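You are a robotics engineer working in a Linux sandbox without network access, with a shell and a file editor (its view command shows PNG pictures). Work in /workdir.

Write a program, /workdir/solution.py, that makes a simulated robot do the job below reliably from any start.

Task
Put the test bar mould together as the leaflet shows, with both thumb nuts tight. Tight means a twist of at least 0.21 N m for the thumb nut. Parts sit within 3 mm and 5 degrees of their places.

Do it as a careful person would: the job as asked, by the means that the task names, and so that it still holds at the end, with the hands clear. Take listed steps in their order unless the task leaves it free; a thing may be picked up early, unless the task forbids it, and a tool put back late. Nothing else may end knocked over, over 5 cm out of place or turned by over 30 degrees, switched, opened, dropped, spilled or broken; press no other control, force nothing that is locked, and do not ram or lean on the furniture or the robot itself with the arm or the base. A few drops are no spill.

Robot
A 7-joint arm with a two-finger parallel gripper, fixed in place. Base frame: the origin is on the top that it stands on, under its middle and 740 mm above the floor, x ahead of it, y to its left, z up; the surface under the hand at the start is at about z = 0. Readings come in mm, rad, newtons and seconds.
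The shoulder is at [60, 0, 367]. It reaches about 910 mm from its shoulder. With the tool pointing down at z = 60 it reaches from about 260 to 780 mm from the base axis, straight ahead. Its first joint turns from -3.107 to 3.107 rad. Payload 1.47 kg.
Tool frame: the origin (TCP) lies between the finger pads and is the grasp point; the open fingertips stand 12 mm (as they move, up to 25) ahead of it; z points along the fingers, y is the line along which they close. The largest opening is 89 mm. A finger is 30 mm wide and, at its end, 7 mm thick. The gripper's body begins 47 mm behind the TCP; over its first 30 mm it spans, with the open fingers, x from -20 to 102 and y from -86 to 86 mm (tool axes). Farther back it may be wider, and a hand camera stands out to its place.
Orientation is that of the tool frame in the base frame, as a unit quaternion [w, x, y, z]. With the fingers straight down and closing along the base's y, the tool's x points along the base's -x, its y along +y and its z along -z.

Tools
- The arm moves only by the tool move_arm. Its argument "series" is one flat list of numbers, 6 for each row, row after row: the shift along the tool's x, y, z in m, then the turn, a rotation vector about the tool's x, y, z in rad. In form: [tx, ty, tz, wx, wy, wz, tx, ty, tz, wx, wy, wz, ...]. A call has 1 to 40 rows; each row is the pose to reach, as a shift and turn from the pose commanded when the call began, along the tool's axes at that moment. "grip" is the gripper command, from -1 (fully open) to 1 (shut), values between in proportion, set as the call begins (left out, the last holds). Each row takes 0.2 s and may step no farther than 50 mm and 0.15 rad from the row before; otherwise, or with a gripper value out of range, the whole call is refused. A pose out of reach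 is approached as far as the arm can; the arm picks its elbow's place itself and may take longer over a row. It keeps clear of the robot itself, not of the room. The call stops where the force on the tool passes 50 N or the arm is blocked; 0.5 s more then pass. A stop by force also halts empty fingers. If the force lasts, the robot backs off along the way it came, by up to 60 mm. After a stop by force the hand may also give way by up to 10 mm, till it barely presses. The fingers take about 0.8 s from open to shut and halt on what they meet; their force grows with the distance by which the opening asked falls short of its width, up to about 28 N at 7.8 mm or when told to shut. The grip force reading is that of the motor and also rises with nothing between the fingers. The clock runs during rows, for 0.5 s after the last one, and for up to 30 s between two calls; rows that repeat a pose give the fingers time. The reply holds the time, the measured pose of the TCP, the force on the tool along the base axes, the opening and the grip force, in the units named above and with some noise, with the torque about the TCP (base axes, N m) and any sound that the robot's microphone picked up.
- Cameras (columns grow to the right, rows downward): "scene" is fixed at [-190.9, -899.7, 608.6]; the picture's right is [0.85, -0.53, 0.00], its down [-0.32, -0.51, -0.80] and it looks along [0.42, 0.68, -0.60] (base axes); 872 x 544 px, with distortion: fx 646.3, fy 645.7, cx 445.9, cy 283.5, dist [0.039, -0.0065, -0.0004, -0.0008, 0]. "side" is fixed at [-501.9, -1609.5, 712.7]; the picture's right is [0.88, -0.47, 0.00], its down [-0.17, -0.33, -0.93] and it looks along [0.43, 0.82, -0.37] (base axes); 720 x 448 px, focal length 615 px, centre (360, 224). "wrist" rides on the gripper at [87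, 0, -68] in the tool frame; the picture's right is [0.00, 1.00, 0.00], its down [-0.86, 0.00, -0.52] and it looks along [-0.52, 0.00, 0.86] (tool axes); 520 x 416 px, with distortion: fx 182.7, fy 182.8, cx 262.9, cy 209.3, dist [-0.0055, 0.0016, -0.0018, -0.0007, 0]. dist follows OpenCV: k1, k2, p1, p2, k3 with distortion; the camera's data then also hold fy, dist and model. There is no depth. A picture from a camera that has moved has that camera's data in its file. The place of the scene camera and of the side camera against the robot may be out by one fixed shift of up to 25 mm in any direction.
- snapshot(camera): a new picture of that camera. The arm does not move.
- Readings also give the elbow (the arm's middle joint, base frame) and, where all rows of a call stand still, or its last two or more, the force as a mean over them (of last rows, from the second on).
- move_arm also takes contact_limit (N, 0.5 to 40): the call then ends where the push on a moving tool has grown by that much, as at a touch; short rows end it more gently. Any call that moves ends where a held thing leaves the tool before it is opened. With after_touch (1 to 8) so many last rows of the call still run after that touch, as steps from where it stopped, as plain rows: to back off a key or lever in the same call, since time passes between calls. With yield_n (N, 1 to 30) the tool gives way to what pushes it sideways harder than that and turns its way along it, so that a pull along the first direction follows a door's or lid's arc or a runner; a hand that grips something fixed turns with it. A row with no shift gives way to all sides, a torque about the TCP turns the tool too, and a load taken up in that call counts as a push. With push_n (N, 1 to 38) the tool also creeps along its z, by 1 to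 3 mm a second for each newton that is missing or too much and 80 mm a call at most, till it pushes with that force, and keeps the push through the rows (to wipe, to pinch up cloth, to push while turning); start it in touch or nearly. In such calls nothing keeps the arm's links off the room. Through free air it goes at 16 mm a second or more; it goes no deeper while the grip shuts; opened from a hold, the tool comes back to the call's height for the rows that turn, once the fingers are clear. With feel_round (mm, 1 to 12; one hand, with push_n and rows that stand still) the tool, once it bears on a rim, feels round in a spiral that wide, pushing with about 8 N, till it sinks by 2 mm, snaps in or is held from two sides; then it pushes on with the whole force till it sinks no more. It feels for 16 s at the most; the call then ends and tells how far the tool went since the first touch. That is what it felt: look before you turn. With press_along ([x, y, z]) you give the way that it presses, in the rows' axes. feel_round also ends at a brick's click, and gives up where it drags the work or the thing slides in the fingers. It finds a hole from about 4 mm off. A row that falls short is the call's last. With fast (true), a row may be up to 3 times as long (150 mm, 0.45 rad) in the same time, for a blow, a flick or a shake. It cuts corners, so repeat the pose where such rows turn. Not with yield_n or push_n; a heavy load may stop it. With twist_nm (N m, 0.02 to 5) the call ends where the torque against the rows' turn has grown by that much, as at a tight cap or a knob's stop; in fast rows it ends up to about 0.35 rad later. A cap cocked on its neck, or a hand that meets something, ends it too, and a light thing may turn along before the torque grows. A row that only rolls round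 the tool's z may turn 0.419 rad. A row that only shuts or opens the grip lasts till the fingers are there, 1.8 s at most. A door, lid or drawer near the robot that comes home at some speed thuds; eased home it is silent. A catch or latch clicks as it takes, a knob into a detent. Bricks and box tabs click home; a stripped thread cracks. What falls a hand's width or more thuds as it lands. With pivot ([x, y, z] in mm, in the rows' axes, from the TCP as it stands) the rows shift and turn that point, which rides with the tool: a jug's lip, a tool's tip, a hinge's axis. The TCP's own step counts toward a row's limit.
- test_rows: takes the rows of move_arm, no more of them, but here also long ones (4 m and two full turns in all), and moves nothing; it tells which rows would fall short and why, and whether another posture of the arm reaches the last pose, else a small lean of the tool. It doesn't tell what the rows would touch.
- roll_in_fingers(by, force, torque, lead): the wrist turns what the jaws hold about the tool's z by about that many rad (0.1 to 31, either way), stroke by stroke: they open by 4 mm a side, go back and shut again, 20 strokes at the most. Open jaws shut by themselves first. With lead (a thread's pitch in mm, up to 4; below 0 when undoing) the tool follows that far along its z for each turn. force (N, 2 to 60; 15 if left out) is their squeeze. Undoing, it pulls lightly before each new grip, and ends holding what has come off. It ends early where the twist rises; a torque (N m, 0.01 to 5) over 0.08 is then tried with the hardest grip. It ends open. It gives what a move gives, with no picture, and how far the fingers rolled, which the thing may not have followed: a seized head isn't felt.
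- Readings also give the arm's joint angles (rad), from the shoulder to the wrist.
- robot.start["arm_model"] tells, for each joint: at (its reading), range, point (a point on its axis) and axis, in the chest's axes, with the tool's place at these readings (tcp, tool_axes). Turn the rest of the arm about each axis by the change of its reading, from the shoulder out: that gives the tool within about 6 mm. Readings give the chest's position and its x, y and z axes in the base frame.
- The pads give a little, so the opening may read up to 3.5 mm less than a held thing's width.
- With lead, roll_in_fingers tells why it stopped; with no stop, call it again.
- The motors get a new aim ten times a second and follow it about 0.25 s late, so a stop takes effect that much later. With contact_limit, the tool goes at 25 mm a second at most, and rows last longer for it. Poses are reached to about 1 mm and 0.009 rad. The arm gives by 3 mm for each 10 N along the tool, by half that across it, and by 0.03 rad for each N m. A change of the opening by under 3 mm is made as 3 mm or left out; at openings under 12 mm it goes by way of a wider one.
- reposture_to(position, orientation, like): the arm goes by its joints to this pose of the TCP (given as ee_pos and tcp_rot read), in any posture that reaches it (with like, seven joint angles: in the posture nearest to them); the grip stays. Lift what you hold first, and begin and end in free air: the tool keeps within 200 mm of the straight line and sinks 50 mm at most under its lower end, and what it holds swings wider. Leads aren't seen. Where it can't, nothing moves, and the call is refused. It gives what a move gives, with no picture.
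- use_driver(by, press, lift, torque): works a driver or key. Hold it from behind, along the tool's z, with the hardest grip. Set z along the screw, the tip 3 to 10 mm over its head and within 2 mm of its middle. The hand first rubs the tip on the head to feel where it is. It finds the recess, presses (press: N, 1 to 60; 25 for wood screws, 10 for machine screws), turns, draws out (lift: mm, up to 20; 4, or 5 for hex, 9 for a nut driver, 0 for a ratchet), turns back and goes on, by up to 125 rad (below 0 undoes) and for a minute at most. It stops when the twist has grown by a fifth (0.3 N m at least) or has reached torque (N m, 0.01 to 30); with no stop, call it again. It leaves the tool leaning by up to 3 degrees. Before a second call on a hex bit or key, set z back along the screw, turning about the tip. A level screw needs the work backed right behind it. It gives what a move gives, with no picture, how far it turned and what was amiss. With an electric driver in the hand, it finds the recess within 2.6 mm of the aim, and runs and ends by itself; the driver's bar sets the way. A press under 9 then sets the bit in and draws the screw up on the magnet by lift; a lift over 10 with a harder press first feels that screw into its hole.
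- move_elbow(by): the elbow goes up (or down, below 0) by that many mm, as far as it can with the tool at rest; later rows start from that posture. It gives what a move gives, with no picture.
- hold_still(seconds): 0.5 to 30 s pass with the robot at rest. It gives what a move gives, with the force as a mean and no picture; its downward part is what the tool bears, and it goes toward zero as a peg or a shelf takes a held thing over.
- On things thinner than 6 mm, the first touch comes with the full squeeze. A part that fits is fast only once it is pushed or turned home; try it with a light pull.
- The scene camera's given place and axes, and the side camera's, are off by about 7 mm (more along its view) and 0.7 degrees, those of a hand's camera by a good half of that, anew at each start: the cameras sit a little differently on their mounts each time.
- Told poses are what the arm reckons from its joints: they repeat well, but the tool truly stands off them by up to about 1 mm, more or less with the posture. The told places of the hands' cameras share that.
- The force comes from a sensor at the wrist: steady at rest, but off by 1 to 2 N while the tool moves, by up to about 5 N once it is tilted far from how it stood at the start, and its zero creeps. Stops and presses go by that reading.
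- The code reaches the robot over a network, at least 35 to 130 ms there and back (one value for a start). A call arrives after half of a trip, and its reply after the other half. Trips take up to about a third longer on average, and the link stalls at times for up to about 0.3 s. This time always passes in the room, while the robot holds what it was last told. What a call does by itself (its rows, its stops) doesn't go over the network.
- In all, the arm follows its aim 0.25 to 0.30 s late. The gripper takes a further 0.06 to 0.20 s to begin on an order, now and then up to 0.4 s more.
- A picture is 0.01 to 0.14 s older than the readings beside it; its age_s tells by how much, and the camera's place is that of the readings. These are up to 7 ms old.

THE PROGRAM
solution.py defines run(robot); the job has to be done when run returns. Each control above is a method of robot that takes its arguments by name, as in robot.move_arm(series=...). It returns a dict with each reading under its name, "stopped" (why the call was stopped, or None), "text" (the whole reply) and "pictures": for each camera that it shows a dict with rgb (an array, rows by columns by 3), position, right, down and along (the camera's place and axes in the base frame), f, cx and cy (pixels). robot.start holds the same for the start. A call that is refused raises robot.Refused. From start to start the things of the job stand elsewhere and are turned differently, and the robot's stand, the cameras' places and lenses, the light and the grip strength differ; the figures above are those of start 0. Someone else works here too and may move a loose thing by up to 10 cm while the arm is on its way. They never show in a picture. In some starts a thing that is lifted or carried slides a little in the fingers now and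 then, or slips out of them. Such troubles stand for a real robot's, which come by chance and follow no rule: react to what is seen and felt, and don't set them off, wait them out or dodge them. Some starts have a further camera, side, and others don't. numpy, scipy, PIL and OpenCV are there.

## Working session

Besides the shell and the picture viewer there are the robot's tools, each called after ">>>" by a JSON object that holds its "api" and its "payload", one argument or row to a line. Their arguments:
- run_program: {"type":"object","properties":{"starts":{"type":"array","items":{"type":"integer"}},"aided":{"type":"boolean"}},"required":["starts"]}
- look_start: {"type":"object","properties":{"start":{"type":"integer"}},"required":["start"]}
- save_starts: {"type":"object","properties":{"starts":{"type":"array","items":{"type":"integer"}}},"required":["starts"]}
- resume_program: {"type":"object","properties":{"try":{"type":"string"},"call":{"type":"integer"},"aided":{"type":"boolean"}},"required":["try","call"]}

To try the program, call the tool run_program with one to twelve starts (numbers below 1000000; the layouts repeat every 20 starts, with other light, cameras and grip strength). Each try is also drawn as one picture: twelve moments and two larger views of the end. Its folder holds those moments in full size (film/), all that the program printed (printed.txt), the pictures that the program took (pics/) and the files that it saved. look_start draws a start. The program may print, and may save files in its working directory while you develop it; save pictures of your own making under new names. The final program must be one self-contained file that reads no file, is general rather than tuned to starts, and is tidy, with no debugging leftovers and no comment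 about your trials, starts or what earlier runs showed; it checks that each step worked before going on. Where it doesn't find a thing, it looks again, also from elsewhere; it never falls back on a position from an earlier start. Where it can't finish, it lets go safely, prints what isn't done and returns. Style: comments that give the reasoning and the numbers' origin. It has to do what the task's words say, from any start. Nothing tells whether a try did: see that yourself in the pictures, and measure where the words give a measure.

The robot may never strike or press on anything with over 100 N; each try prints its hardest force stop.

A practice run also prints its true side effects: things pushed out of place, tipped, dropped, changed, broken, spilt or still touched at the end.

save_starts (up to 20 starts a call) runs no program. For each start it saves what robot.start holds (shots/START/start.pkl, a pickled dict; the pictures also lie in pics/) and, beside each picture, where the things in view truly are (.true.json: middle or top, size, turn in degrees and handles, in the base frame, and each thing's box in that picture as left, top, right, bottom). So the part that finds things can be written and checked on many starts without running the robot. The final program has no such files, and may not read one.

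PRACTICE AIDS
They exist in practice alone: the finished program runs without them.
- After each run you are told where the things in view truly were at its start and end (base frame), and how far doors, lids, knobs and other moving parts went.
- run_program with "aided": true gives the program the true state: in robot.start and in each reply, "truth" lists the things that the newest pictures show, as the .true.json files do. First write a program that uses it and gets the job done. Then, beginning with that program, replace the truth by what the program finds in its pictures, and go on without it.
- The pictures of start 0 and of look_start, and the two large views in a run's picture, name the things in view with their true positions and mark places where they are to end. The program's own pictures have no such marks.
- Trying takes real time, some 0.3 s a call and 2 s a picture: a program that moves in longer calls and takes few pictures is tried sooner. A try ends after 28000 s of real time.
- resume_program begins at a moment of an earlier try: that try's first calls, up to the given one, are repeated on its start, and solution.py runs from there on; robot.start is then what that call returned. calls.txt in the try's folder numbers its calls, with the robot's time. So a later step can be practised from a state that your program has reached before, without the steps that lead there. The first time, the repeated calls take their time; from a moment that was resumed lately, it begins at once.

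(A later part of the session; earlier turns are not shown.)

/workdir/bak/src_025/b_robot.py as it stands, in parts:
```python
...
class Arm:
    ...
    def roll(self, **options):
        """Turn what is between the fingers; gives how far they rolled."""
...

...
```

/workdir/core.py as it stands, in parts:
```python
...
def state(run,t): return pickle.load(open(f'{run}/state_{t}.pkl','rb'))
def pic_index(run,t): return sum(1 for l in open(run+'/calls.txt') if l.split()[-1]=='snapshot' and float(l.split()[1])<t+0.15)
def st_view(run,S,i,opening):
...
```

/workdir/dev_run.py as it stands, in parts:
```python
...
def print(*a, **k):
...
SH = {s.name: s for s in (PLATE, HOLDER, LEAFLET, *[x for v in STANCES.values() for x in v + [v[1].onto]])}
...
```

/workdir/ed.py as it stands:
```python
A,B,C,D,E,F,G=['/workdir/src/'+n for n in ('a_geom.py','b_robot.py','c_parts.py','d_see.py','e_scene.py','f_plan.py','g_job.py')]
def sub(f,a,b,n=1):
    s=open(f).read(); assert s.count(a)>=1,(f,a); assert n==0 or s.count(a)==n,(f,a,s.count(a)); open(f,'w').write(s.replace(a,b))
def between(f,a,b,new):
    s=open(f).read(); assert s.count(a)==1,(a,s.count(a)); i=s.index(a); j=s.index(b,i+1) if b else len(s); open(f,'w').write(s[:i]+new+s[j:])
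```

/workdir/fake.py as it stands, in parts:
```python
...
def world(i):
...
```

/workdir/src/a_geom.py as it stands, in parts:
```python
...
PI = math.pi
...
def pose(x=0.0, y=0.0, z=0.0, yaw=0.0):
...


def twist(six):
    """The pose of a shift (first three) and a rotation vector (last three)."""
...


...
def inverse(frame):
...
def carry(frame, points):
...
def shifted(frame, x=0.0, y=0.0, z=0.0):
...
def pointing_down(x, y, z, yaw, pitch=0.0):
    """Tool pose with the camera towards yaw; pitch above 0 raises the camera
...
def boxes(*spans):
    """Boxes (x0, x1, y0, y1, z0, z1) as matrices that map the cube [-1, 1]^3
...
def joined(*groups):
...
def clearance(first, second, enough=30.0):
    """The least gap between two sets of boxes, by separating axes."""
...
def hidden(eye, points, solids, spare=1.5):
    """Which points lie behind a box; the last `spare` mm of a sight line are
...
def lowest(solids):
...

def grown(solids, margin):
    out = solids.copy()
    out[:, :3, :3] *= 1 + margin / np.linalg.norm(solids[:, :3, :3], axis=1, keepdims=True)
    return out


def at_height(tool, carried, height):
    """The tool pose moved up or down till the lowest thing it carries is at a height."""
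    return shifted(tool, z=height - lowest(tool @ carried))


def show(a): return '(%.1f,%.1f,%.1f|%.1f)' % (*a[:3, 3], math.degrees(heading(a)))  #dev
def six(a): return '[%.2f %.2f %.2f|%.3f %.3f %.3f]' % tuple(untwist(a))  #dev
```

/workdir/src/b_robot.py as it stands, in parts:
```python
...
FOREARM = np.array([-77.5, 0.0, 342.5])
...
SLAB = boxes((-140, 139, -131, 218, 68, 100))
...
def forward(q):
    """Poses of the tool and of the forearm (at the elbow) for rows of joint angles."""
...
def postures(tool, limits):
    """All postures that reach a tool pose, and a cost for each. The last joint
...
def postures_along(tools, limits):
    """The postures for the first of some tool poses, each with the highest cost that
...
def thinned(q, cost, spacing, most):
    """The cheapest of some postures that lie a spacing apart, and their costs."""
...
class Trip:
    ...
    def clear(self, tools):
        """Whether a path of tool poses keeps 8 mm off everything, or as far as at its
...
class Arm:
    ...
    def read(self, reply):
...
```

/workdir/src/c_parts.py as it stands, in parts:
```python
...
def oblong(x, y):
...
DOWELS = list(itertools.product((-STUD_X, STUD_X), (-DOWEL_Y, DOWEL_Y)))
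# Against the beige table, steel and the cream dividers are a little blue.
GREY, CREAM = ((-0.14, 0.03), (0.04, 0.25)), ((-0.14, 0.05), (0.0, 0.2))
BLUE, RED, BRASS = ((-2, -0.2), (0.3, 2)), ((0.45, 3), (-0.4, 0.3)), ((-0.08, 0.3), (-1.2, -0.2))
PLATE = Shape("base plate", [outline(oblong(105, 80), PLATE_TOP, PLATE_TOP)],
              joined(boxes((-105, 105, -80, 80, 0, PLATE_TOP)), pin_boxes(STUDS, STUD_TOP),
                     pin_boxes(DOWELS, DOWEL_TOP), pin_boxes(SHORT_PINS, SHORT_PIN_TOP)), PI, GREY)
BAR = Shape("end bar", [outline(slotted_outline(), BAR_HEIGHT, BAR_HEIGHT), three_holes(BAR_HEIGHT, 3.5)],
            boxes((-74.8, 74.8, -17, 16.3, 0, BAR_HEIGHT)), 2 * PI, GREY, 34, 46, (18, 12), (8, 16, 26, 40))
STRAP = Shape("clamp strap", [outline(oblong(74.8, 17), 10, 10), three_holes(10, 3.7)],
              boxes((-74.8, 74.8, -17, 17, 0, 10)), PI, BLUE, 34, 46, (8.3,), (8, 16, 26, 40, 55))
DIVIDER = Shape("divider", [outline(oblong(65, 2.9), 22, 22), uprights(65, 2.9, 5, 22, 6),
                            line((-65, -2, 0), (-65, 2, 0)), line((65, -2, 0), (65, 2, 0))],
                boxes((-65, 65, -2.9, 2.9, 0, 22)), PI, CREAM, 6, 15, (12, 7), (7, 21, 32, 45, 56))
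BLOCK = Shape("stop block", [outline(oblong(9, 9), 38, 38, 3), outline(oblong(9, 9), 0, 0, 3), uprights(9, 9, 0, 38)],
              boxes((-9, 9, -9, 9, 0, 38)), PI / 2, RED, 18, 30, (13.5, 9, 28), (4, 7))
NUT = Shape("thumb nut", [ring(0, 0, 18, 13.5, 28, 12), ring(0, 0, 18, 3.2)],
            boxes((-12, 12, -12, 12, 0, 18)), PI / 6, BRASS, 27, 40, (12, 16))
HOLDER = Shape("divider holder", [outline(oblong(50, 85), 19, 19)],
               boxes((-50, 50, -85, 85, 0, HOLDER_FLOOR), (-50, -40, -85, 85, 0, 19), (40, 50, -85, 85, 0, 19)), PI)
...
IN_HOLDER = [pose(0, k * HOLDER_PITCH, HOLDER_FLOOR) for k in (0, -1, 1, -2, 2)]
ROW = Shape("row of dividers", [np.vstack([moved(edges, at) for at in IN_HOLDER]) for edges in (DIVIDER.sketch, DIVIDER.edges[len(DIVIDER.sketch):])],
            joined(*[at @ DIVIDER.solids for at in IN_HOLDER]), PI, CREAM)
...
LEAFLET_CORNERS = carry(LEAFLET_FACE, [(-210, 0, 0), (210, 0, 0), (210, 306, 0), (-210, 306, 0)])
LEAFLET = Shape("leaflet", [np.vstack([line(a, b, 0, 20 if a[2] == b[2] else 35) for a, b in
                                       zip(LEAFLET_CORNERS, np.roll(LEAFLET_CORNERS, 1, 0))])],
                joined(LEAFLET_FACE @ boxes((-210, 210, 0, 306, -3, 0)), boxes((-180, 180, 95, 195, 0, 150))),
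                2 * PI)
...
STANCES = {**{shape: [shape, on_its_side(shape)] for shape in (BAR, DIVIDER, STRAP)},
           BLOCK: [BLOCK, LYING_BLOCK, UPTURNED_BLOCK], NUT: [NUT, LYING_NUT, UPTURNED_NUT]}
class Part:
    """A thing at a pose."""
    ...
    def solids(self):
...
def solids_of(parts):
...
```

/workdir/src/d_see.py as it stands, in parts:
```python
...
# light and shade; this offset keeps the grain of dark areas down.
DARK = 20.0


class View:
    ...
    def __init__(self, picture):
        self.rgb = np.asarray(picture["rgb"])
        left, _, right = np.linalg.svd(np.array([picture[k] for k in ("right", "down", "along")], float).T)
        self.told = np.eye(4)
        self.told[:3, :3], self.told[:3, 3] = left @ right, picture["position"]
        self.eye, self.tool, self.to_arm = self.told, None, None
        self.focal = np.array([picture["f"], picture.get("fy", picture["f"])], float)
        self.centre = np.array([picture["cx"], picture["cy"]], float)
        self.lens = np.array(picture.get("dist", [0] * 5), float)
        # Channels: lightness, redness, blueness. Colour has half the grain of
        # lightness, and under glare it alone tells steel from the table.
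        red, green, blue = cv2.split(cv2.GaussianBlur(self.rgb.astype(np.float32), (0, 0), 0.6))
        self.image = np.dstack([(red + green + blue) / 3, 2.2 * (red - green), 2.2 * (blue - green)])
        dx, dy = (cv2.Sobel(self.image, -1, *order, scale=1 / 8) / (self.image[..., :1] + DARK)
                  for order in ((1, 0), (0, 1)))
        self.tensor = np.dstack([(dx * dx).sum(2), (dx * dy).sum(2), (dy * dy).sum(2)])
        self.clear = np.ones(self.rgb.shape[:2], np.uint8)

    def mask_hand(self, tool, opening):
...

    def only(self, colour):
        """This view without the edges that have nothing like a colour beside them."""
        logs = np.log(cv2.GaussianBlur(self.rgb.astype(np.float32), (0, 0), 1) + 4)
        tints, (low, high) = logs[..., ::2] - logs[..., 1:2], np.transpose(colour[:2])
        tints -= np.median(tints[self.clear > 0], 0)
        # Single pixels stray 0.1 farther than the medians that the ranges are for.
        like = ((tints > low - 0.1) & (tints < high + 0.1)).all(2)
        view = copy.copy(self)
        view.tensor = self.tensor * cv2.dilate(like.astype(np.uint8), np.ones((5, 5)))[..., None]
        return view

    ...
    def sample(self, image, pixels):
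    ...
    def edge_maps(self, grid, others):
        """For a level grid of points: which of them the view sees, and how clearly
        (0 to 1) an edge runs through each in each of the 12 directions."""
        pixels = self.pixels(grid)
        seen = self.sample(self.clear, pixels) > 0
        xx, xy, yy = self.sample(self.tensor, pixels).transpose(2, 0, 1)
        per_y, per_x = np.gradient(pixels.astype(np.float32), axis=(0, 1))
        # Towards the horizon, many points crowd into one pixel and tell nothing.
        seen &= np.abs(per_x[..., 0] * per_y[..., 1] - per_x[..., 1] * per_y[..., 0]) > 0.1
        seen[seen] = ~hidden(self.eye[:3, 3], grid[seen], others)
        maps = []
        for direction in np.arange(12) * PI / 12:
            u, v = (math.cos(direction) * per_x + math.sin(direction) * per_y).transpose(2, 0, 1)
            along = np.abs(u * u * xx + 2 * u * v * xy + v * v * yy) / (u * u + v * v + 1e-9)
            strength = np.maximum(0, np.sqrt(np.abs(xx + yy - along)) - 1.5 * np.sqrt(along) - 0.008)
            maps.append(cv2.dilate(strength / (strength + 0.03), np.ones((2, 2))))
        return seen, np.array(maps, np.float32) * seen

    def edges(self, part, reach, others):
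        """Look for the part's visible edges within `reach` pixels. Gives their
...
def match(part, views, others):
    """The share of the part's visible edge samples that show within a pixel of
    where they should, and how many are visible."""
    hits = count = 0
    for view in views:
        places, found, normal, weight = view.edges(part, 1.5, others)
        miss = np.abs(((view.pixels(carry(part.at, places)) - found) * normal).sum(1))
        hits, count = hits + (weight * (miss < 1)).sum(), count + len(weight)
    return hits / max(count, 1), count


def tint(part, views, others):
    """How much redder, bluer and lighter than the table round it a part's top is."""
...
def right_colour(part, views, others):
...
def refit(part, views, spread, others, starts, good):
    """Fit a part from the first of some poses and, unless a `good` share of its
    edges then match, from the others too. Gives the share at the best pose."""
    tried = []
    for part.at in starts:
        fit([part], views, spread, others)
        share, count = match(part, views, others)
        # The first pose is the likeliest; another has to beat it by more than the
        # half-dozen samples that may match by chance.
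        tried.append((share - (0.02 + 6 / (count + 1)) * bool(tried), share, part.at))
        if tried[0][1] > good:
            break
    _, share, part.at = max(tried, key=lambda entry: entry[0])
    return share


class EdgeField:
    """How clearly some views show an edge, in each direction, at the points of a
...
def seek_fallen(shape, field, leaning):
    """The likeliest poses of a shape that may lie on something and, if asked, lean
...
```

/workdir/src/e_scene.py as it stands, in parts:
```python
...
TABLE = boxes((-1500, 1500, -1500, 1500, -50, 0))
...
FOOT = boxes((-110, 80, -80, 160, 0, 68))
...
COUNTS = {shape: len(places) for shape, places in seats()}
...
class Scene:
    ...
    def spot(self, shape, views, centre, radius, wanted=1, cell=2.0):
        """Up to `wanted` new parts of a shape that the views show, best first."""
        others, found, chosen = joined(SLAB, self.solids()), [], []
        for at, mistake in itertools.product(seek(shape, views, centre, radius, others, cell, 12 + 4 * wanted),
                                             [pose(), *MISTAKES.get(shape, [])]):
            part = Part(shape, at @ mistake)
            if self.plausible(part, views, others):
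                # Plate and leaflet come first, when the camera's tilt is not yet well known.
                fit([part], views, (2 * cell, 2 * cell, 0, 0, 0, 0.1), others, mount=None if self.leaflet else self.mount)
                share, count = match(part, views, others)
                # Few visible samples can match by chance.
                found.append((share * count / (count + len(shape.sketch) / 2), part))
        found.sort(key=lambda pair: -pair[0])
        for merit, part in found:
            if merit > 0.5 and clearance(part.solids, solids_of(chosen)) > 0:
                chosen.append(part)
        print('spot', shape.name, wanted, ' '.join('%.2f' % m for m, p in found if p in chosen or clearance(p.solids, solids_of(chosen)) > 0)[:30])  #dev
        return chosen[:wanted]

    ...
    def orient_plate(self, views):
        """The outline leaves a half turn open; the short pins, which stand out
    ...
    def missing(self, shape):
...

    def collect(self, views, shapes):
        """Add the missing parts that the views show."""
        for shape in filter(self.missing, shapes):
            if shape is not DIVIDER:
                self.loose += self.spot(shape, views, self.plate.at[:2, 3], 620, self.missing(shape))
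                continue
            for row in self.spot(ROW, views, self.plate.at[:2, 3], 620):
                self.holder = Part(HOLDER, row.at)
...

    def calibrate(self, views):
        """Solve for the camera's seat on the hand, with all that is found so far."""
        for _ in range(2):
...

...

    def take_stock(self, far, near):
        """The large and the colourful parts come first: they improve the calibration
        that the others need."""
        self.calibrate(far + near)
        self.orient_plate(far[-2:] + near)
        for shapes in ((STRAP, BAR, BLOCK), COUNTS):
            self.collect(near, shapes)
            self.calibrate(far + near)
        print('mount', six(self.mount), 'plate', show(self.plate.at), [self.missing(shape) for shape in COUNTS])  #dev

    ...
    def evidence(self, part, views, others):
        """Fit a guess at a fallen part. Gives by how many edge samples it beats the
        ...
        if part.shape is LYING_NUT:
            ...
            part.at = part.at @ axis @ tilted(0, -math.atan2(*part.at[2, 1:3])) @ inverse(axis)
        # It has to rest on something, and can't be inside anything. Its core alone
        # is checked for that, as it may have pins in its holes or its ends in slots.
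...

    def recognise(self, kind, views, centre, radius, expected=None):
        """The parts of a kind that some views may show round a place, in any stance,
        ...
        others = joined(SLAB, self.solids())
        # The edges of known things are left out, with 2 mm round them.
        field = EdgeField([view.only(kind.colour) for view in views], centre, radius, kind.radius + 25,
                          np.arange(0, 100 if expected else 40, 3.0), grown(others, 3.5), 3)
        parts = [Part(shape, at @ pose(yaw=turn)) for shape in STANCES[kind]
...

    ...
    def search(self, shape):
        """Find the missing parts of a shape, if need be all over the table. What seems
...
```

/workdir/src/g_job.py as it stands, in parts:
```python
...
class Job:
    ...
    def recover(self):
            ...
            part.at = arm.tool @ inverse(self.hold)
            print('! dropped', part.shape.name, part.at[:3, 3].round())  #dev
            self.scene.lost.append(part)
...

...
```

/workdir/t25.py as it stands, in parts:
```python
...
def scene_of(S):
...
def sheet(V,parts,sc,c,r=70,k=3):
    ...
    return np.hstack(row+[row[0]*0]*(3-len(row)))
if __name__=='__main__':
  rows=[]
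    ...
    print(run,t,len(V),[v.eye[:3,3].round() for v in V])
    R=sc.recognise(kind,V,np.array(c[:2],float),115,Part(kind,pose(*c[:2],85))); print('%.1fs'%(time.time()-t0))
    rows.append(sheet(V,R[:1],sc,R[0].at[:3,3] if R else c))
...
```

```bash
cd /workdir && cat > /tmp/e2.py <<'E'
exec(open('ed.py').read())
sub(C,'''# Against the beige table, steel and the cream dividers are a little blue.
GREY, CREAM = ((-0.14, 0.03), (0.04, 0.25)), ((-0.14, 0.05), (0.0, 0.2))''','''# Against the beige table, steel is a little blue; so are the dividers, and lighter too.
GREY, CREAM = ((-0.14, 0.03), (0.04, 0.25)), ((-0.14, 0.05), (0.0, 0.2), (0.0, 2))''')
between(E,'    def collect(self','    def calibrate','''    def collect(self, views, shape):
        """Add the missing parts of a shape that the views show."""
        if shape is not DIVIDER:
            self.loose += self.spot(shape, views, self.plate.at[:2, 3], 620, self.missing(shape))
            return
        for row in self.spot(ROW, views, self.plate.at[:2, 3], 620):
            self.holder = Part(HOLDER, row.at)
            self.loose += [Part(DIVIDER, row.at @ at) for at in IN_HOLDER]

''')
between(E,'    def take_stock','        print(\'mount\'','''    def take_stock(self, far, near):
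        """The plainest parts come first: they improve the calibration that the others need."""
        self.calibrate(far + near)
        self.orient_plate(far[-2:] + near)
        for shape in filter(self.missing, (DIVIDER, STRAP, BLOCK, BAR, NUT)):
            self.collect(near, shape)
            self.calibrate(far + near)
''')
sub(E,'''            if merit > 0.5 and clearance(part.solids, solids_of(chosen)) > 0:''','''            # Shadows and the furniture's edges match up to 0.55, and 0.65 for the row's long lines.
            if merit > {ROW: 0.7, PLATE: 0.5, LEAFLET: 0.5}.get(shape, 0.6) and clearance(part.solids, solids_of(chosen)) > 0:''')
# explained edges
sub(D,'''        self.clear = np.ones(self.rgb.shape[:2], np.uint8)
''','''        # The pixels that show the scene, and those of them that no known edge runs through.
        self.clear, self.fresh = np.ones((2, *self.rgb.shape[:2]), np.uint8)
''')
between(D,'    def only(self','        logs = np.log(cv2','''    def only(self, colour, known):
        """This view for finding something new of a colour: without the edges that have
        nothing like it beside them, or that lie within 2 px of those of some known boxes."""
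        view, points = copy.copy(self), np.vstack([carry(box, CUBE_EDGES) for box in known])
        pixels = self.pixels(points).round().astype(int)
        shown = ((pixels >= 0) & (pixels < self.clear.shape[::-1])).all(1)
        shown[shown] = ~hidden(self.eye[:3, 3], points[shown], known)
        view.fresh = self.fresh.copy()
        view.fresh[pixels[shown, 1], pixels[shown, 0]] = 0
        view.fresh = cv2.erode(view.fresh, cv2.getStructuringElement(cv2.MORPH_CROSS, (3, 3)), iterations=2)
''')
sub(D,'''        view = copy.copy(self)
        view.tensor''','''        view.tensor''')
sub(D,'''        seen = self.sample(self.clear, pixels) > 0
        xx''','''        seen = self.sample(self.clear & self.fresh, pixels) > 0
        xx''')
sub(D,'''        places, found, normal, weight = view.edges(part, 1.5, others)
        miss = np.abs(((view.pixels(carry(part.at, places)) - found) * normal).sum(1))
        hits, count = hits + (weight * (miss < 1)).sum(), count + len(weight)''','''        places, found, normal, weight = view.edges(part, 1.5, others)
        if len(places):
            due = view.pixels(carry(part.at, places))
            hit, fresh = np.abs(((due - found) * normal).sum(1)) < 1, view.sample(view.fresh, due[None])[0] > 0
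            hits, count = hits + (weight * hit)[fresh].sum(), count + fresh.sum()''')
sub(D,'''DARK = 20.0
''','''DARK = 20.0
CUBE_EDGES = np.vstack([np.roll(np.linspace((-1, y, z), (1, y, z), 120), k, 1) for y, z in oblong(1, 1) for k in range(3)])
''')
between(A,'def grown(','def at_height','''def overlap(solids, others):
    """The share of the first of some boxes that lies inside other boxes."""
    points = carry(solids[0], list(itertools.product(np.linspace(-0.9, 0.9, 10), *[np.linspace(-0.8, 0.8, 5)] * 2)))
    return np.any([np.abs(carry(inverse(box), points)).max(1) < 1 for box in others], 0).mean()


''')
between(E,'        # It has to rest on something','        share, count = match(part, views, others)\n        # Two','''        # It has to rest on something, and can't be inside anything, but for pins in
        # its holes, its ends in slots and a millimetre's error.
        solid = joined(TABLE, FOOT, others)
        if (clearance(part.solids, solid) > 3 or lowest(part.solids) < -3 or overlap(part.solids, solid) > 0.25
                or not right_colour(part, views, others)):
            return 0
''')
sub(E,'''        # The edges of known things are left out, with 2 mm round them.
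        field = EdgeField([view.only(kind.colour) for view in views], centre, radius, kind.radius + 25,
                          np.arange(0, 100 if expected else 40, 3.0), grown(others, 3.5), 3)''','''        views = [view.only(kind.colour, others) for view in views]
        field = EdgeField(views, centre, radius, kind.radius + 25, np.arange(0, 100 if expected else 40, 3.0), others, 3)''')
E
python3 /tmp/e2.py; cat > t33.py <<'E'
from t25 import *
import re
def events(run):
    """(time of last state, centre, kind, index of the first picture) of each recognise call after a drop"""
    L=open('runs/%s/log.txt'%run).read().split('\n'); out=[]
    for i,l in enumerate(L):
        if l.startswith('== setback'):
            t=float(l.split('@')[1].split()[0]); nx=[x for x in L[i+1:i+14] if x.startswith(('recognise','==','plan','! dropped'))]
            r=[x for x in nx[:2] if x.startswith('recognise')]
            if r and not nx[0].startswith(('plan','==')): out.append((t,nx[0].startswith('! dropped'),r[0]))
    return out
def load(run,t,r):
    S=state('runs/'+run,t); sc=scene_of(S); c=np.array(re.search(r'\[([^\]]*)\]',r).group(1).split(),float)
    kind=[k for k in COUNTS if r[10:].startswith(k.name)][0]; i=pic_index('runs/'+run,t)
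    return sc,kind,c,[st_view('runs/'+run,S,k,S['opening']) for k in range(i,i+3)]
if __name__=='__main__':
    rows=[]
    for run in sys.argv[1:]:
        for t,dropped,r in events(run):
            if not dropped: continue
            sc,kind,c,V=load(run,t,r); t0=time.time(); print(run,t,'was',r[r.index('[(') if '[(' in r else -2:][:70])
            R=sc.recognise(kind,V,c,115,Part(kind,pose(*c,85)))
            if kind is DIVIDER: rows.append(sheet(V,R[:1],sc,R[0].at[:3,3] if R else (*c,20),80,2))
    if len(rows)%2: rows.append(rows[0]*0)
    cv2.imwrite('v/%s.png'%sys.argv[1][4:],np.vstack([np.hstack(rows[k:k+2]) for k in range(0,len(rows),2)]))
E
export OMP_NUM_THREADS=1; time (python3 t33.py 032_start9 032_start15 > o1.txt 2>&1 & python3 t33.py 032_start16 > o2.txt 2>&1; wait); cat o1.txt o2.txt | cut -c1-200
```

```text
032_start9 88.5 was [('159', 'end bar', '[295.33 -22.94 0.46|-0.000 0.000 0.072]')]
recognise end bar [298.  11.] 3 [('120', 'end bar', '[295.29 -23.24 0.38|-0.015 0.003 0.073]')]
032_start9 171.2 was [('181', 'end bar', '[268.05 40.03 0.43|0.000 -0.000 3.120]')]
recognise end bar [252. -24.] 3 [('181', 'end bar', '[268.05 40.03 0.42|0.000 -0.000 3.120]')]
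032_start9 362.5 was [('78', 'divider', '[231.76 -162.43 29.89|-0.180 0.126 1.569]'), ('50'
recognise divider [ 231. -167.] 3 [('53', 'divider', '[231.75 -162.43 29.90|-0.179 0.127 1.569]'), ('43', 'divider on i', '[227.90 -159.37 40.70|-0.594 -0.295 1.576]')]
032_start9 437.1 was [('59', 'divider on i', '[244.11 -163.24 30.39|-0.155 0.161 1.827]'), 
recognise divider [ 258. -165.] 3 [('40', 'divider on i', '[244.12 -163.25 30.40|-0.154 0.162 1.826]')]
032_start9 771.2 was [('72', 'divider on i', '[286.13 -341.71 -0.59|0.000 -0.000 1.924]'), 
recognise divider [ 228. -330.] 3 [('69', 'divider on i', '[286.13 -341.72 -0.59|0.000 -0.000 1.924]')]
032_start15 236.9 was [('80', 'divider', '[203.23 -163.21 29.97|-0.187 0.119 1.564]')]
recognise divider [ 203. -170.] 3 [('54', 'divider', '[203.26 -163.24 29.97|-0.188 0.119 1.564]')]
032_start15 375.7 was [('63', 'divider', '[208.05 -157.95 28.76|0.000 0.000 1.578]'), ('42',
recognise divider [ 300. -210.] 3 [('20', 'divider on i', '[382.42 -167.92 -1.01|0.000 -0.000 1.878]')]
032_start16 98.7 was [('147', 'end bar', '[264.38 158.73 15.46|-0.557 0.052 0.169]')]
recognise end bar [261. 162.] 3 []
032_start16 192.3 was [('195', 'end bar', '[254.95 96.17 18.39|-0.000 -0.000 -3.133]')]
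recognise end bar [255.  92.] 3 [('171', 'end bar', '[254.90 96.14 18.34|-0.000 -0.000 -3.135]')]
032_start16 330.9 was [('92', 'divider on i', '[218.43 -130.57 18.95|-0.000 -0.000 1.743]'),
recognise divider [ 254. -122.] 3 [('74', 'divider on i', '[218.37 -130.57 18.91|-0.000 -0.000 1.741]')]
032_start16 497.0 was [('43', 'divider on i', '[219.43 -160.97 16.52|0.173 0.228 1.808]'), (
recognise divider [ 305. -107.] 3 [('44', 'divider on i', '[220.70 -159.59 18.98|-0.000 -0.000 1.816]')]
032_start16 681.5 was [('74', 'divider on i', '[301.62 44.24 29.45|-0.166 0.121 1.562]'), ('
recognise divider [290.  48.] 3 [('40', 'divider on i', '[301.62 44.22 29.45|-0.166 0.121 1.562]')]
real	1m33.932s
user	2m31.465s
sys	0m0.603s
```

View /workdir/v/start9.png

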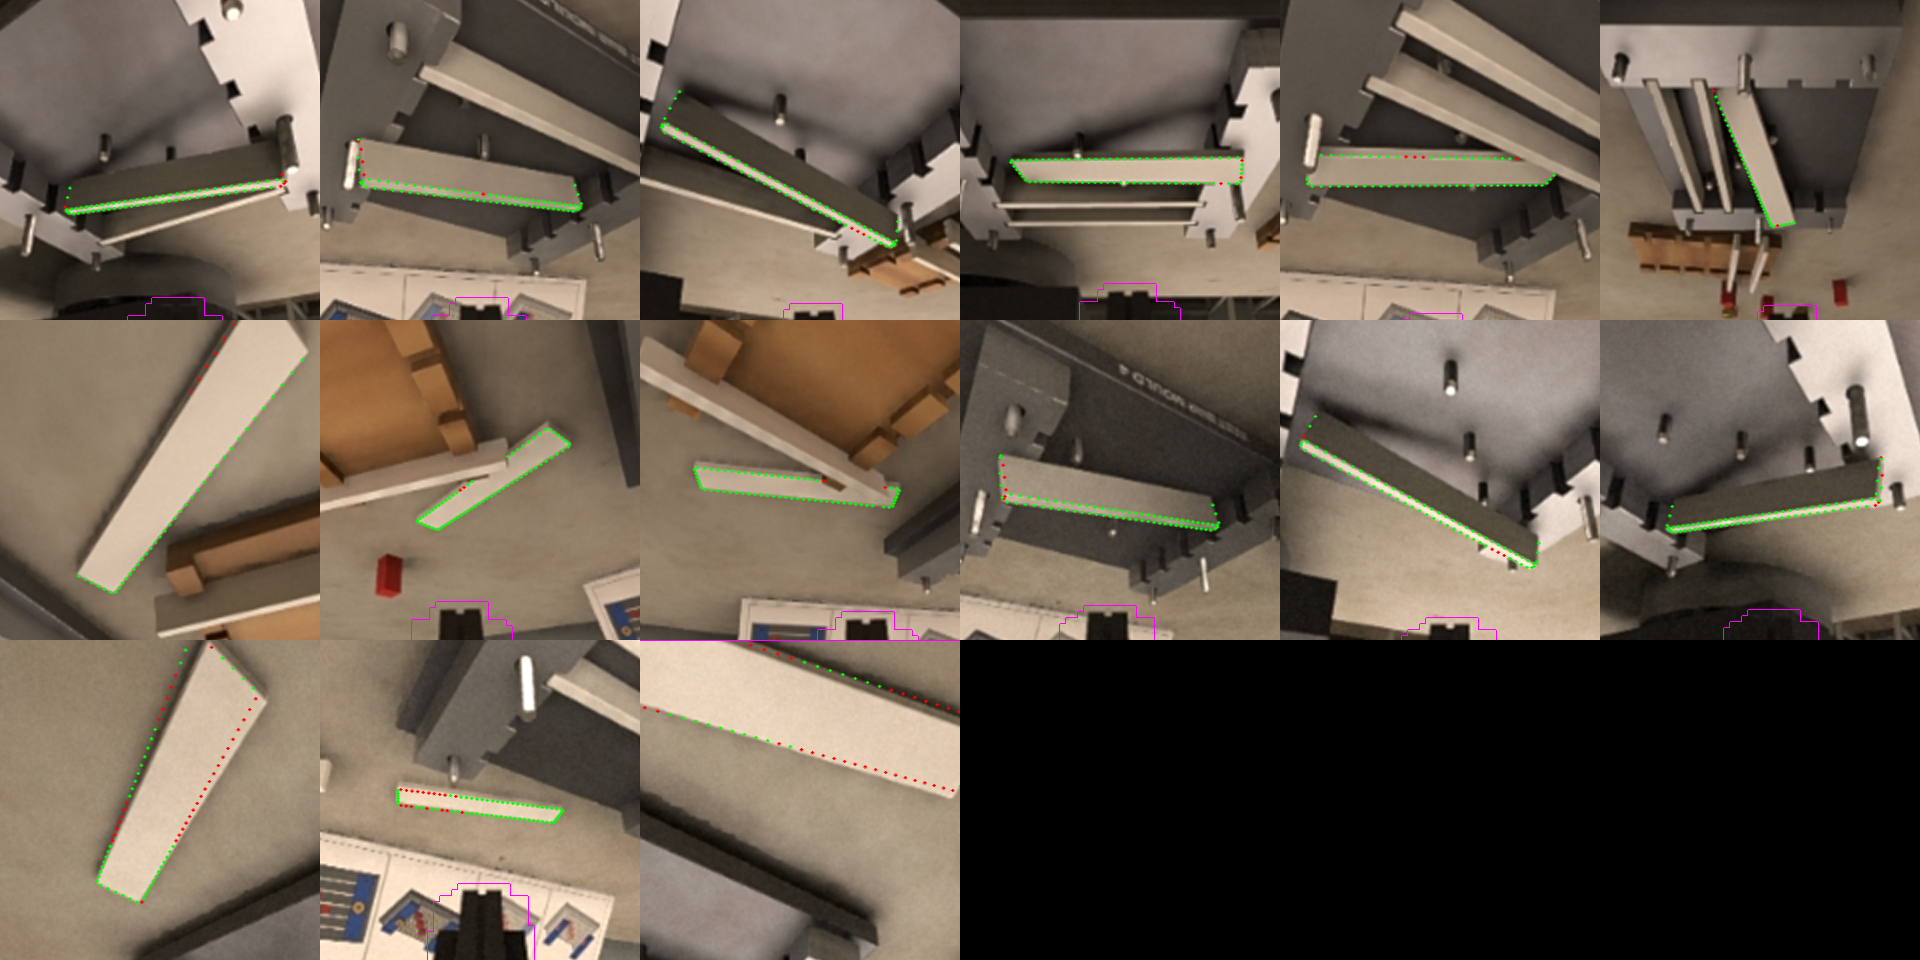

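```bash
cd /workdir && cat > t26.py <<'E'
from t33 import *
def debug(sc,kind,V,c,radius=115,top=6,extra=[]):
    others=joined(SLAB,sc.solids()); out=[]; V=[v.only(kind.colour,others) for v in V]
    field=EdgeField(V,np.array(c[:2],float),radius,kind.radius+25,np.arange(0,100,3.),others,3)
    for shape,at in [(s,at) for s in STANCES[kind] for at in seek_fallen(s,field,True)]+extra:
            p=Part(shape,at); e=sc.evidence(p,V,others); sh,n=match(p,V,others); solid=joined(TABLE,FOOT,others)
            out.append((n*(sh-.55)+1000*any(at is a for _,a in extra),'%s %s -> %s e%.0f sh%.2f n%d gap%.1f low%.1f ov%.2f'%(shape.name[:14],at[:3,3].round(),six(p.at),e,sh,n,clearance(p.solids,solid),lowest(p.solids),overlap(p.solids,solid)),tint(p,V,others),p))
    out.sort(key=lambda o:-o[0])
    for o in out[:top]: print(o[1],o[2])
    return [o[3] for o in out]
if __name__=='__main__':
    sc,kind,c,V=load('032_start16',98.7,'recognise end bar [261. 162.]')
    debug(sc,kind,V,c,extra=[(BAR,twist([264.38,158.73,15.46,-0.557,0.052,0.169]))])
    # the divider that stood on end
    run='runs/032_start9'; S=state(run,771.2); sc=scene_of(S); i=pic_index(run,946.5)
    V=[st_view(run,S,k,33) for k in range(i-4,i-1)]; E=SH['divider on end']
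    R=debug(sc,DIVIDER,V,(350,-350),extra=[(E,pose(350,-350,0,y)) for y in (0,PI/2)],top=5)
    cv2.imwrite('v/a.png',sheet(V,R[:1],sc,(350,-350,65),110,2))
E
python3 t26.py
```

```text
end bar [264. 159.  15.] -> [264.38 158.73 15.46|-0.557 0.052 0.169] e114 sh0.91 n360 gap-0.4 low-0.1 ov0.00 [-0.043  0.103  0.073]
end bar [186. 213.   0.] -> [184.51 210.74 0.20|-0.000 0.000 -0.159] e0 sh1.00 n166 gap-21.8 low0.2 ov1.00 [-0.038  0.098  0.345]
end bar [189. 213.   4.] -> [184.24 210.29 0.12|-0.024 0.006 -0.160] e0 sh0.99 n165 gap-22.5 low-0.6 ov1.00 [-0.038  0.103  0.352]
end bar [189. 213.   3.] -> [184.23 210.29 -0.00|0.000 0.000 2.982] e0 sh0.74 n183 gap-22.0 low-0.0 ov1.00 [-0.039  0.103  0.352]
end bar [186. 201.  11.] -> [185.33 207.63 3.67|-0.105 -0.011 -0.162] e0 sh0.58 n205 gap-21.5 low0.5 ov0.83 [-0.034  0.1    0.359]
end bar [261. 159.  11.] -> [262.94 159.04 12.23|-0.528 -0.004 0.151] e0 sh0.53 n360 gap-5.7 low1.4 ov0.01 [-0.044  0.103 -0.031]
divider on end [ 350. -350.    0.] -> [349.77 -350.04 -1.89|0.000 0.000 -0.171] e0 sh0.17 n129 gap-1.9 low-1.9 ov0.00 [-0.01   0.014  0.067]
divider on end [ 350. -350.    0.] -> [347.23 -347.94 0.01|-0.000 -0.000 1.435] e0 sh0.05 n140 gap0.0 low0.0 ov0.00 [-0.006  0.009  0.064]
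divider [ 257. -251.    8.] -> [254.07 -248.65 0.74|-0.023 -0.690 3.064] e0 sh0.88 n59 gap-8.9 low-1.4 ov0.64 [ 0.007  0.012 -0.918]
divider [ 461. -266.   26.] -> [471.38 -264.65 25.20|-0.155 -0.052 1.819] e0 sh0.68 n132 gap19.8 low19.8 ov0.00 [-0.012  0.04   0.17 ]
divider [ 251. -251.   10.] -> [249.36 -249.95 2.11|0.411 0.017 0.004] e0 sh0.89 n38 gap-8.0 low-0.1 ov0.55 [ 0.009  0.008 -0.93 ]
```

View /workdir/v/a.png

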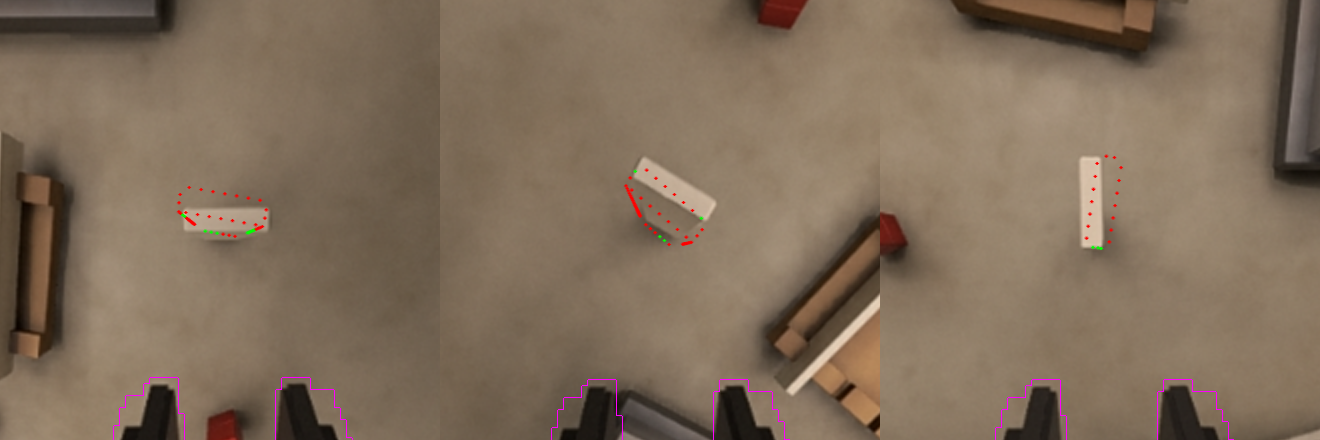

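```bash
cd /workdir && grep -n "forearm" -B6 runs/032_*/log.txt | cut -c1-250 | head -24; cat t27.py; sed -n 1,60p fake.py
```

```text
runs/032_start9/log.txt-120-trip 80 4 3 0.0
runs/032_start9/log.txt-121-trip 80 5 4 0.0
runs/032_start9/log.txt-122-recognise divider [400. 200.] 3 [('100', 'divider on i', '[326.93 200.02 -0.58|0.000 0.000 -0.016]'), ('92', 'divider', '[326.75 188.06 3.03|-1.488 0.010 -0.013]')]
runs/032_start9/log.txt-123-plan 1.7 divider on its side (326.9,200.0,0.0|179.1) [-11.25 0.00 -27.11|0.000 1.000 0.000] (-350.0,157.4,65.0|-166.1) 0
runs/032_start9/log.txt-124-trip 80 2 2 1.4
runs/032_start9/log.txt-125-confirm 1.00 76 [-1.38 -0.07 -0.00|-0.000 0.000 0.003] 3
runs/032_start9/log.txt:126:stopped in row 5: the arm was blocked (forearm on something outside); the commanded pose is now the measured one
from fake import *
# chains of turns from random fallen poses
def chain(i,shape,at,verbose=False):
    r,j=world(i); sc=j.scene; arm=j.arm
    for k,places in seats():
        if k is shape.kind: break
        for seat in places: sc.loose.remove(sc.lying(k)[0]); sc.place(k,seat)
    sc.loose.remove(sc.lying(shape.kind)[0]); part=Part(shape,at)
    if clearance(part.solids,joined(FOOT,sc.solids()))<1: return None
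    sc.loose.append(part); msg=''
    while part.shape is not part.shape.kind and len(msg)<150:
        t=time.time(); r.width=0; arm.grip(part.shape.opening); f=io.StringIO()
        with contextlib.redirect_stdout(f):
            plan=j.planner.choose([part],j.planner.spare_places(part,True),True); turned=bool(plan)
            plan=plan or j.planner.choose([part],j.planner.spare_places(part))
            if not plan:
                try: h,sh=j.planner.drag(part); part.at=shifted(part.at,*sh); msg+=' drag%s'%sh.round(); continue
                except Setback: msg+=' STUCK'; break
            part.at=plan.start; r.log=[]
            try:
                j.travel(part.at@plan.hold); arm.move(part.at@plan.hold); r.width=part.shape.width; arm.grip(0); j.note_hold(part,plan.hold); sc.loose.remove(part); j.rise(); r.log=[]
                g=sc.plate.at@plan.goal; j.travel(g@plan.hold); arm.move(g@plan.hold); r.width=0; j.release(g)
            except Setback as e: msg+=' '+str(e); break
        if turned: part.shape,part.at=part.shape.onto,part.at@part.shape.turn
        h=plan.hold; msg+=' %s%s(p%.2f,n%d,%.0fs)'%('T' if turned else 'R',f.getvalue().split()[1],math.asin(h[2,0]),len(r.log),time.time()-t)
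    return msg
if __name__=='__main__':
    rg=np.random.default_rng(int(sys.argv[1]))
    for s in [x for v in STANCES.values() for x in v[1:]+[v[1].onto]]:
        if s.kind is not s: print(s.name,len(holds(s,True)),len(holds(s,False)))
    for shape in [x for v in STANCES.values() for x in v[1:]]:
        for n in range(3):
            m=None
            while m is None:
                i=rg.integers(20); p=truth(i)[0].at@pose(rg.uniform(-330,330),rg.uniform(-110,110),0,rg.uniform(0,7))
                if 200<np.linalg.norm(p[:2,3]-SHOULDER[:2])<700 and p[0,3]>100: m=chain(i,shape,p)
            print(shape.name[:22],i,show(p),m,flush=True)
from core import *
import sys,time,io
class Fake:
    class Refused(Exception): pass
    def __init__(s,i):
        s.start=pickle.load(open(f'/workdir/shots/{i}/start.pkl','rb')); s.lim=np.array(s.start['arm_model']['range'])
        s.q=np.array(s.start['joint angles']); s.T=forward(s.q[None])[0][0]; s.gap=89; s.n=0; s.log=[]; s.width=0
    def reply(s):
        return dict(tcp_rot=np.roll(Rotation.from_matrix(s.T[:3,:3]).as_quat(),1),ee_pos=s.T[:3,3].copy(),force=[0,0,0],torque=[0,0,0],finger_gap=s.gap,stopped=None,text='every row is in reach',**{'joint angles':s.q})
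    def move_arm(s,series,grip=None,**k):
        r=np.array(series).reshape(-1,6)*[1e3,1e3,1e3,1,1,1]; T0=s.arm.aim
        for x in r:
            s.T=T0@twist(x); q,c=postures(s.T,s.lim)
            if len(q): s.q=q[np.abs(q-s.q).sum(1).argmin()]
        if grip is not None: s.gap=max(s.width,(1-grip)/2*89)
        return s.reply()
    def test_rows(s,series): s.n+=1; return s.reply()
    def reposture_to(s,position,orientation,like):
        s.q=np.array(like); s.T=np.eye(4); s.T[:3,:3]=Rotation.from_quat(np.roll(orientation,-1)).as_matrix(); s.T[:3,3]=position; s.log.append(position); return s.reply()
def world(i):
    r=Fake(i); j=Job(r); r.arm=j.arm; sc=j.scene; sc.plate,sc.leaflet,sc.loose=truth(i)
    if sc.leaflet is None: sc.leaflet=Part(LEAFLET,sc.plate.at@pose(0,320-96.5))
    for p in sc.loose:
        if p.shape is BAR and carry(inverse(p.at),sc.plate.at[:3,3])[1]>0: p.at=p.at@pose(yaw=PI)
    d=[p.at for p in sc.loose if p.shape is DIVIDER]; sc.holder=Part(HOLDER,pose(*np.mean(d,0)[:2,3],0,heading(d[0])))
    sc.told_mount=NOM
    sc.outline_table(); return r,j
if __name__=='__main__':
  for i in map(int,sys.argv[1:]):
    r,j=world(i); sc=j.scene; arm=j.arm; out=[]; t=time.time()
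    for shape,places in seats():
        for seat in sorted(places,key=lambda at:(sc.plate.at@at)[0,3]):
            parts=[p for p in sc.loose if p.shape is shape]; part=parts[0]
            goals=[(0,seat)]+([(z/3,pose(z=z)@seat) for z in (4,8,12,15)] if shape is DIVIDER else [])
            r.width=0; arm.grip(shape.opening); r.n=0
            with contextlib.redirect_stdout(io.StringIO()) as f: plan=j.planner.choose(parts,shape.alike(goals))
            msg=shape.name.split()[-1][:3]
            if plan:
                part,part.at,hold,goal=plan; msg+='%.0f'%float(f.getvalue().split()[1]); r.log=[]
                t0=time.time(); f2=io.StringIO()
                try:
                  with contextlib.redirect_stdout(f2):
                    j.travel(part.at@hold); msg+=':%d'%len(r.log); r.log=[]; arm.move(part.at@hold); r.width=shape.width; arm.grip(0); j.note_hold(part,hold); sc.loose.remove(part); j.rise()
                    aside=sc.plate.at@shifted(goal,x=-goal[0,3])@hold; o=aside[:2,3]-SHOULDER[:2]
                    arm.travel(sc.obstacles(),j.over(shifted(aside,*(25*o/np.linalg.norm(o))))); j.travel(sc.plate.at@goal@hold); msg+='%d'%len(r.log); arm.move(sc.plate.at@goal@hold)
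                except Setback as e: msg+=' NOWAY'
                msg+=''.join('[%s]'%l.split()[1] for l in f2.getvalue().splitlines() if l.startswith('trip') and l.split()[1]!='80')+'/%.0fs'%(time.time()-t0)
                j.note_hold(None); j.rise()
            else: msg+=' NOPLAN'
            if part in sc.loose: sc.loose.remove(part)
            sc.place(shape,seat)
            if shape is NUT:
                with contextlib.redirect_stdout(io.StringIO()) as f: a,b=j.planner.stroke(seat)
                msg+=' s%s/%.1f'%(f.getvalue().split()[1],angle_between(a,b))
            out.append(msg)
    print(i,round(time.time()-t),' '.join(out),flush=True)
```

```bash
cd /workdir && sed -n 126,130p runs/032_start9/log.txt | cut -c1-200; python3 - <<'E'
from fake import *
r,j=world(9); print(show(j.scene.leaflet.at), carry(j.scene.leaflet.at,LEAFLET_CORNERS).round())
tool=pose(326.9,200,0,math.radians(179.1))@pointing_down(0,0,0,0)@twist([-11.25,0,-27.11,0,1,0]); print(tool.round(2))
q,c=postures_along([shifted(tool,z=90),tool],j.arm.limits); q,c=thinned(q,c,.5,5)
t,f=forward(q)
for a,b,d in zip(q,c,f): print(a.round(2),round(b,1),d[:3,3].round(),carry(d,FOREARM).round())
q,c=thinned(*postures(tool,j.arm.limits),.5,5); t,f=forward(q)
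for a,b,d in zip(q,c,f): print(a.round(2),round(b,1),d[:3,3].round(),carry(d,FOREARM).round())
E
```

```text
stopped in row 5: the arm was blocked (forearm on something outside); the commanded pose is now the measured one
Trying again: the fingers did not get to the divider on its side
== setback @538.5 
trip 80 4 3 0.0
recognise divider [328. 200.] 3 [('125', 'divider on i', '[327.11 199.68 -0.49|0.000 0.000 3.125]')]
(463.5,-150.0,0.0|-90.0) [[ 464.   60.    0.]
 [ 464. -360.    0.]
 [ 616. -360.  265.]
 [ 616.   60.  265.]]
[[ -0.54   0.02  -0.84 338.15]
 [  0.01   1.     0.01 199.82]
 [  0.84   0.    -0.54  27.11]
 [  0.     0.     0.     1.  ]]
[-0.02  0.76  0.45  1.88  0.1   1.48 -2.71] 0.1 [297.  18. 547.] [508. 166. 309.]
[-0.46  1.07  0.97  1.87 -0.3   1.53 -2.35] 0.5 [322. -82. 482.] [516. 143. 296.]
[ 1.27  1.2  -1.12  1.78  0.95  2.03  2.83] 1.1 [188. 255. 453.] [507. 221. 311.]
[ 0.45  0.7  -0.07  1.86  0.37  1.55 -2.95] 2.1 [268.  95. 557.] [505. 183. 313.]
[-0.68  1.59  1.36  1.82 -0.73  1.79 -1.97] 4.0 [ 319. -145.  350.] [529. 127. 276.]
[ 0.    1.    0.42  1.79  0.02  1.35 -2.71] 0.1 [332.  22. 486.] [508. 166. 219.]
[-0.44  1.33  0.93  1.76 -0.51  1.48 -2.31] 0.6 [342. -87. 406.] [517. 141. 204.]
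[ 1.17  1.32 -0.94  1.69  1.03  1.89  2.85] 1.1 [213. 251. 411.] [507. 219. 222.]
[ 2.78 -1.24 -2.31  1.77 -0.4   1.43 -2.39] 4.3 [343. -67. 428.] [515. 145. 207.]
[-1.97 -1.32  2.2   1.69  1.03  1.89  2.85] 5.1 [213. 251. 411.] [507. 219. 222.]
```

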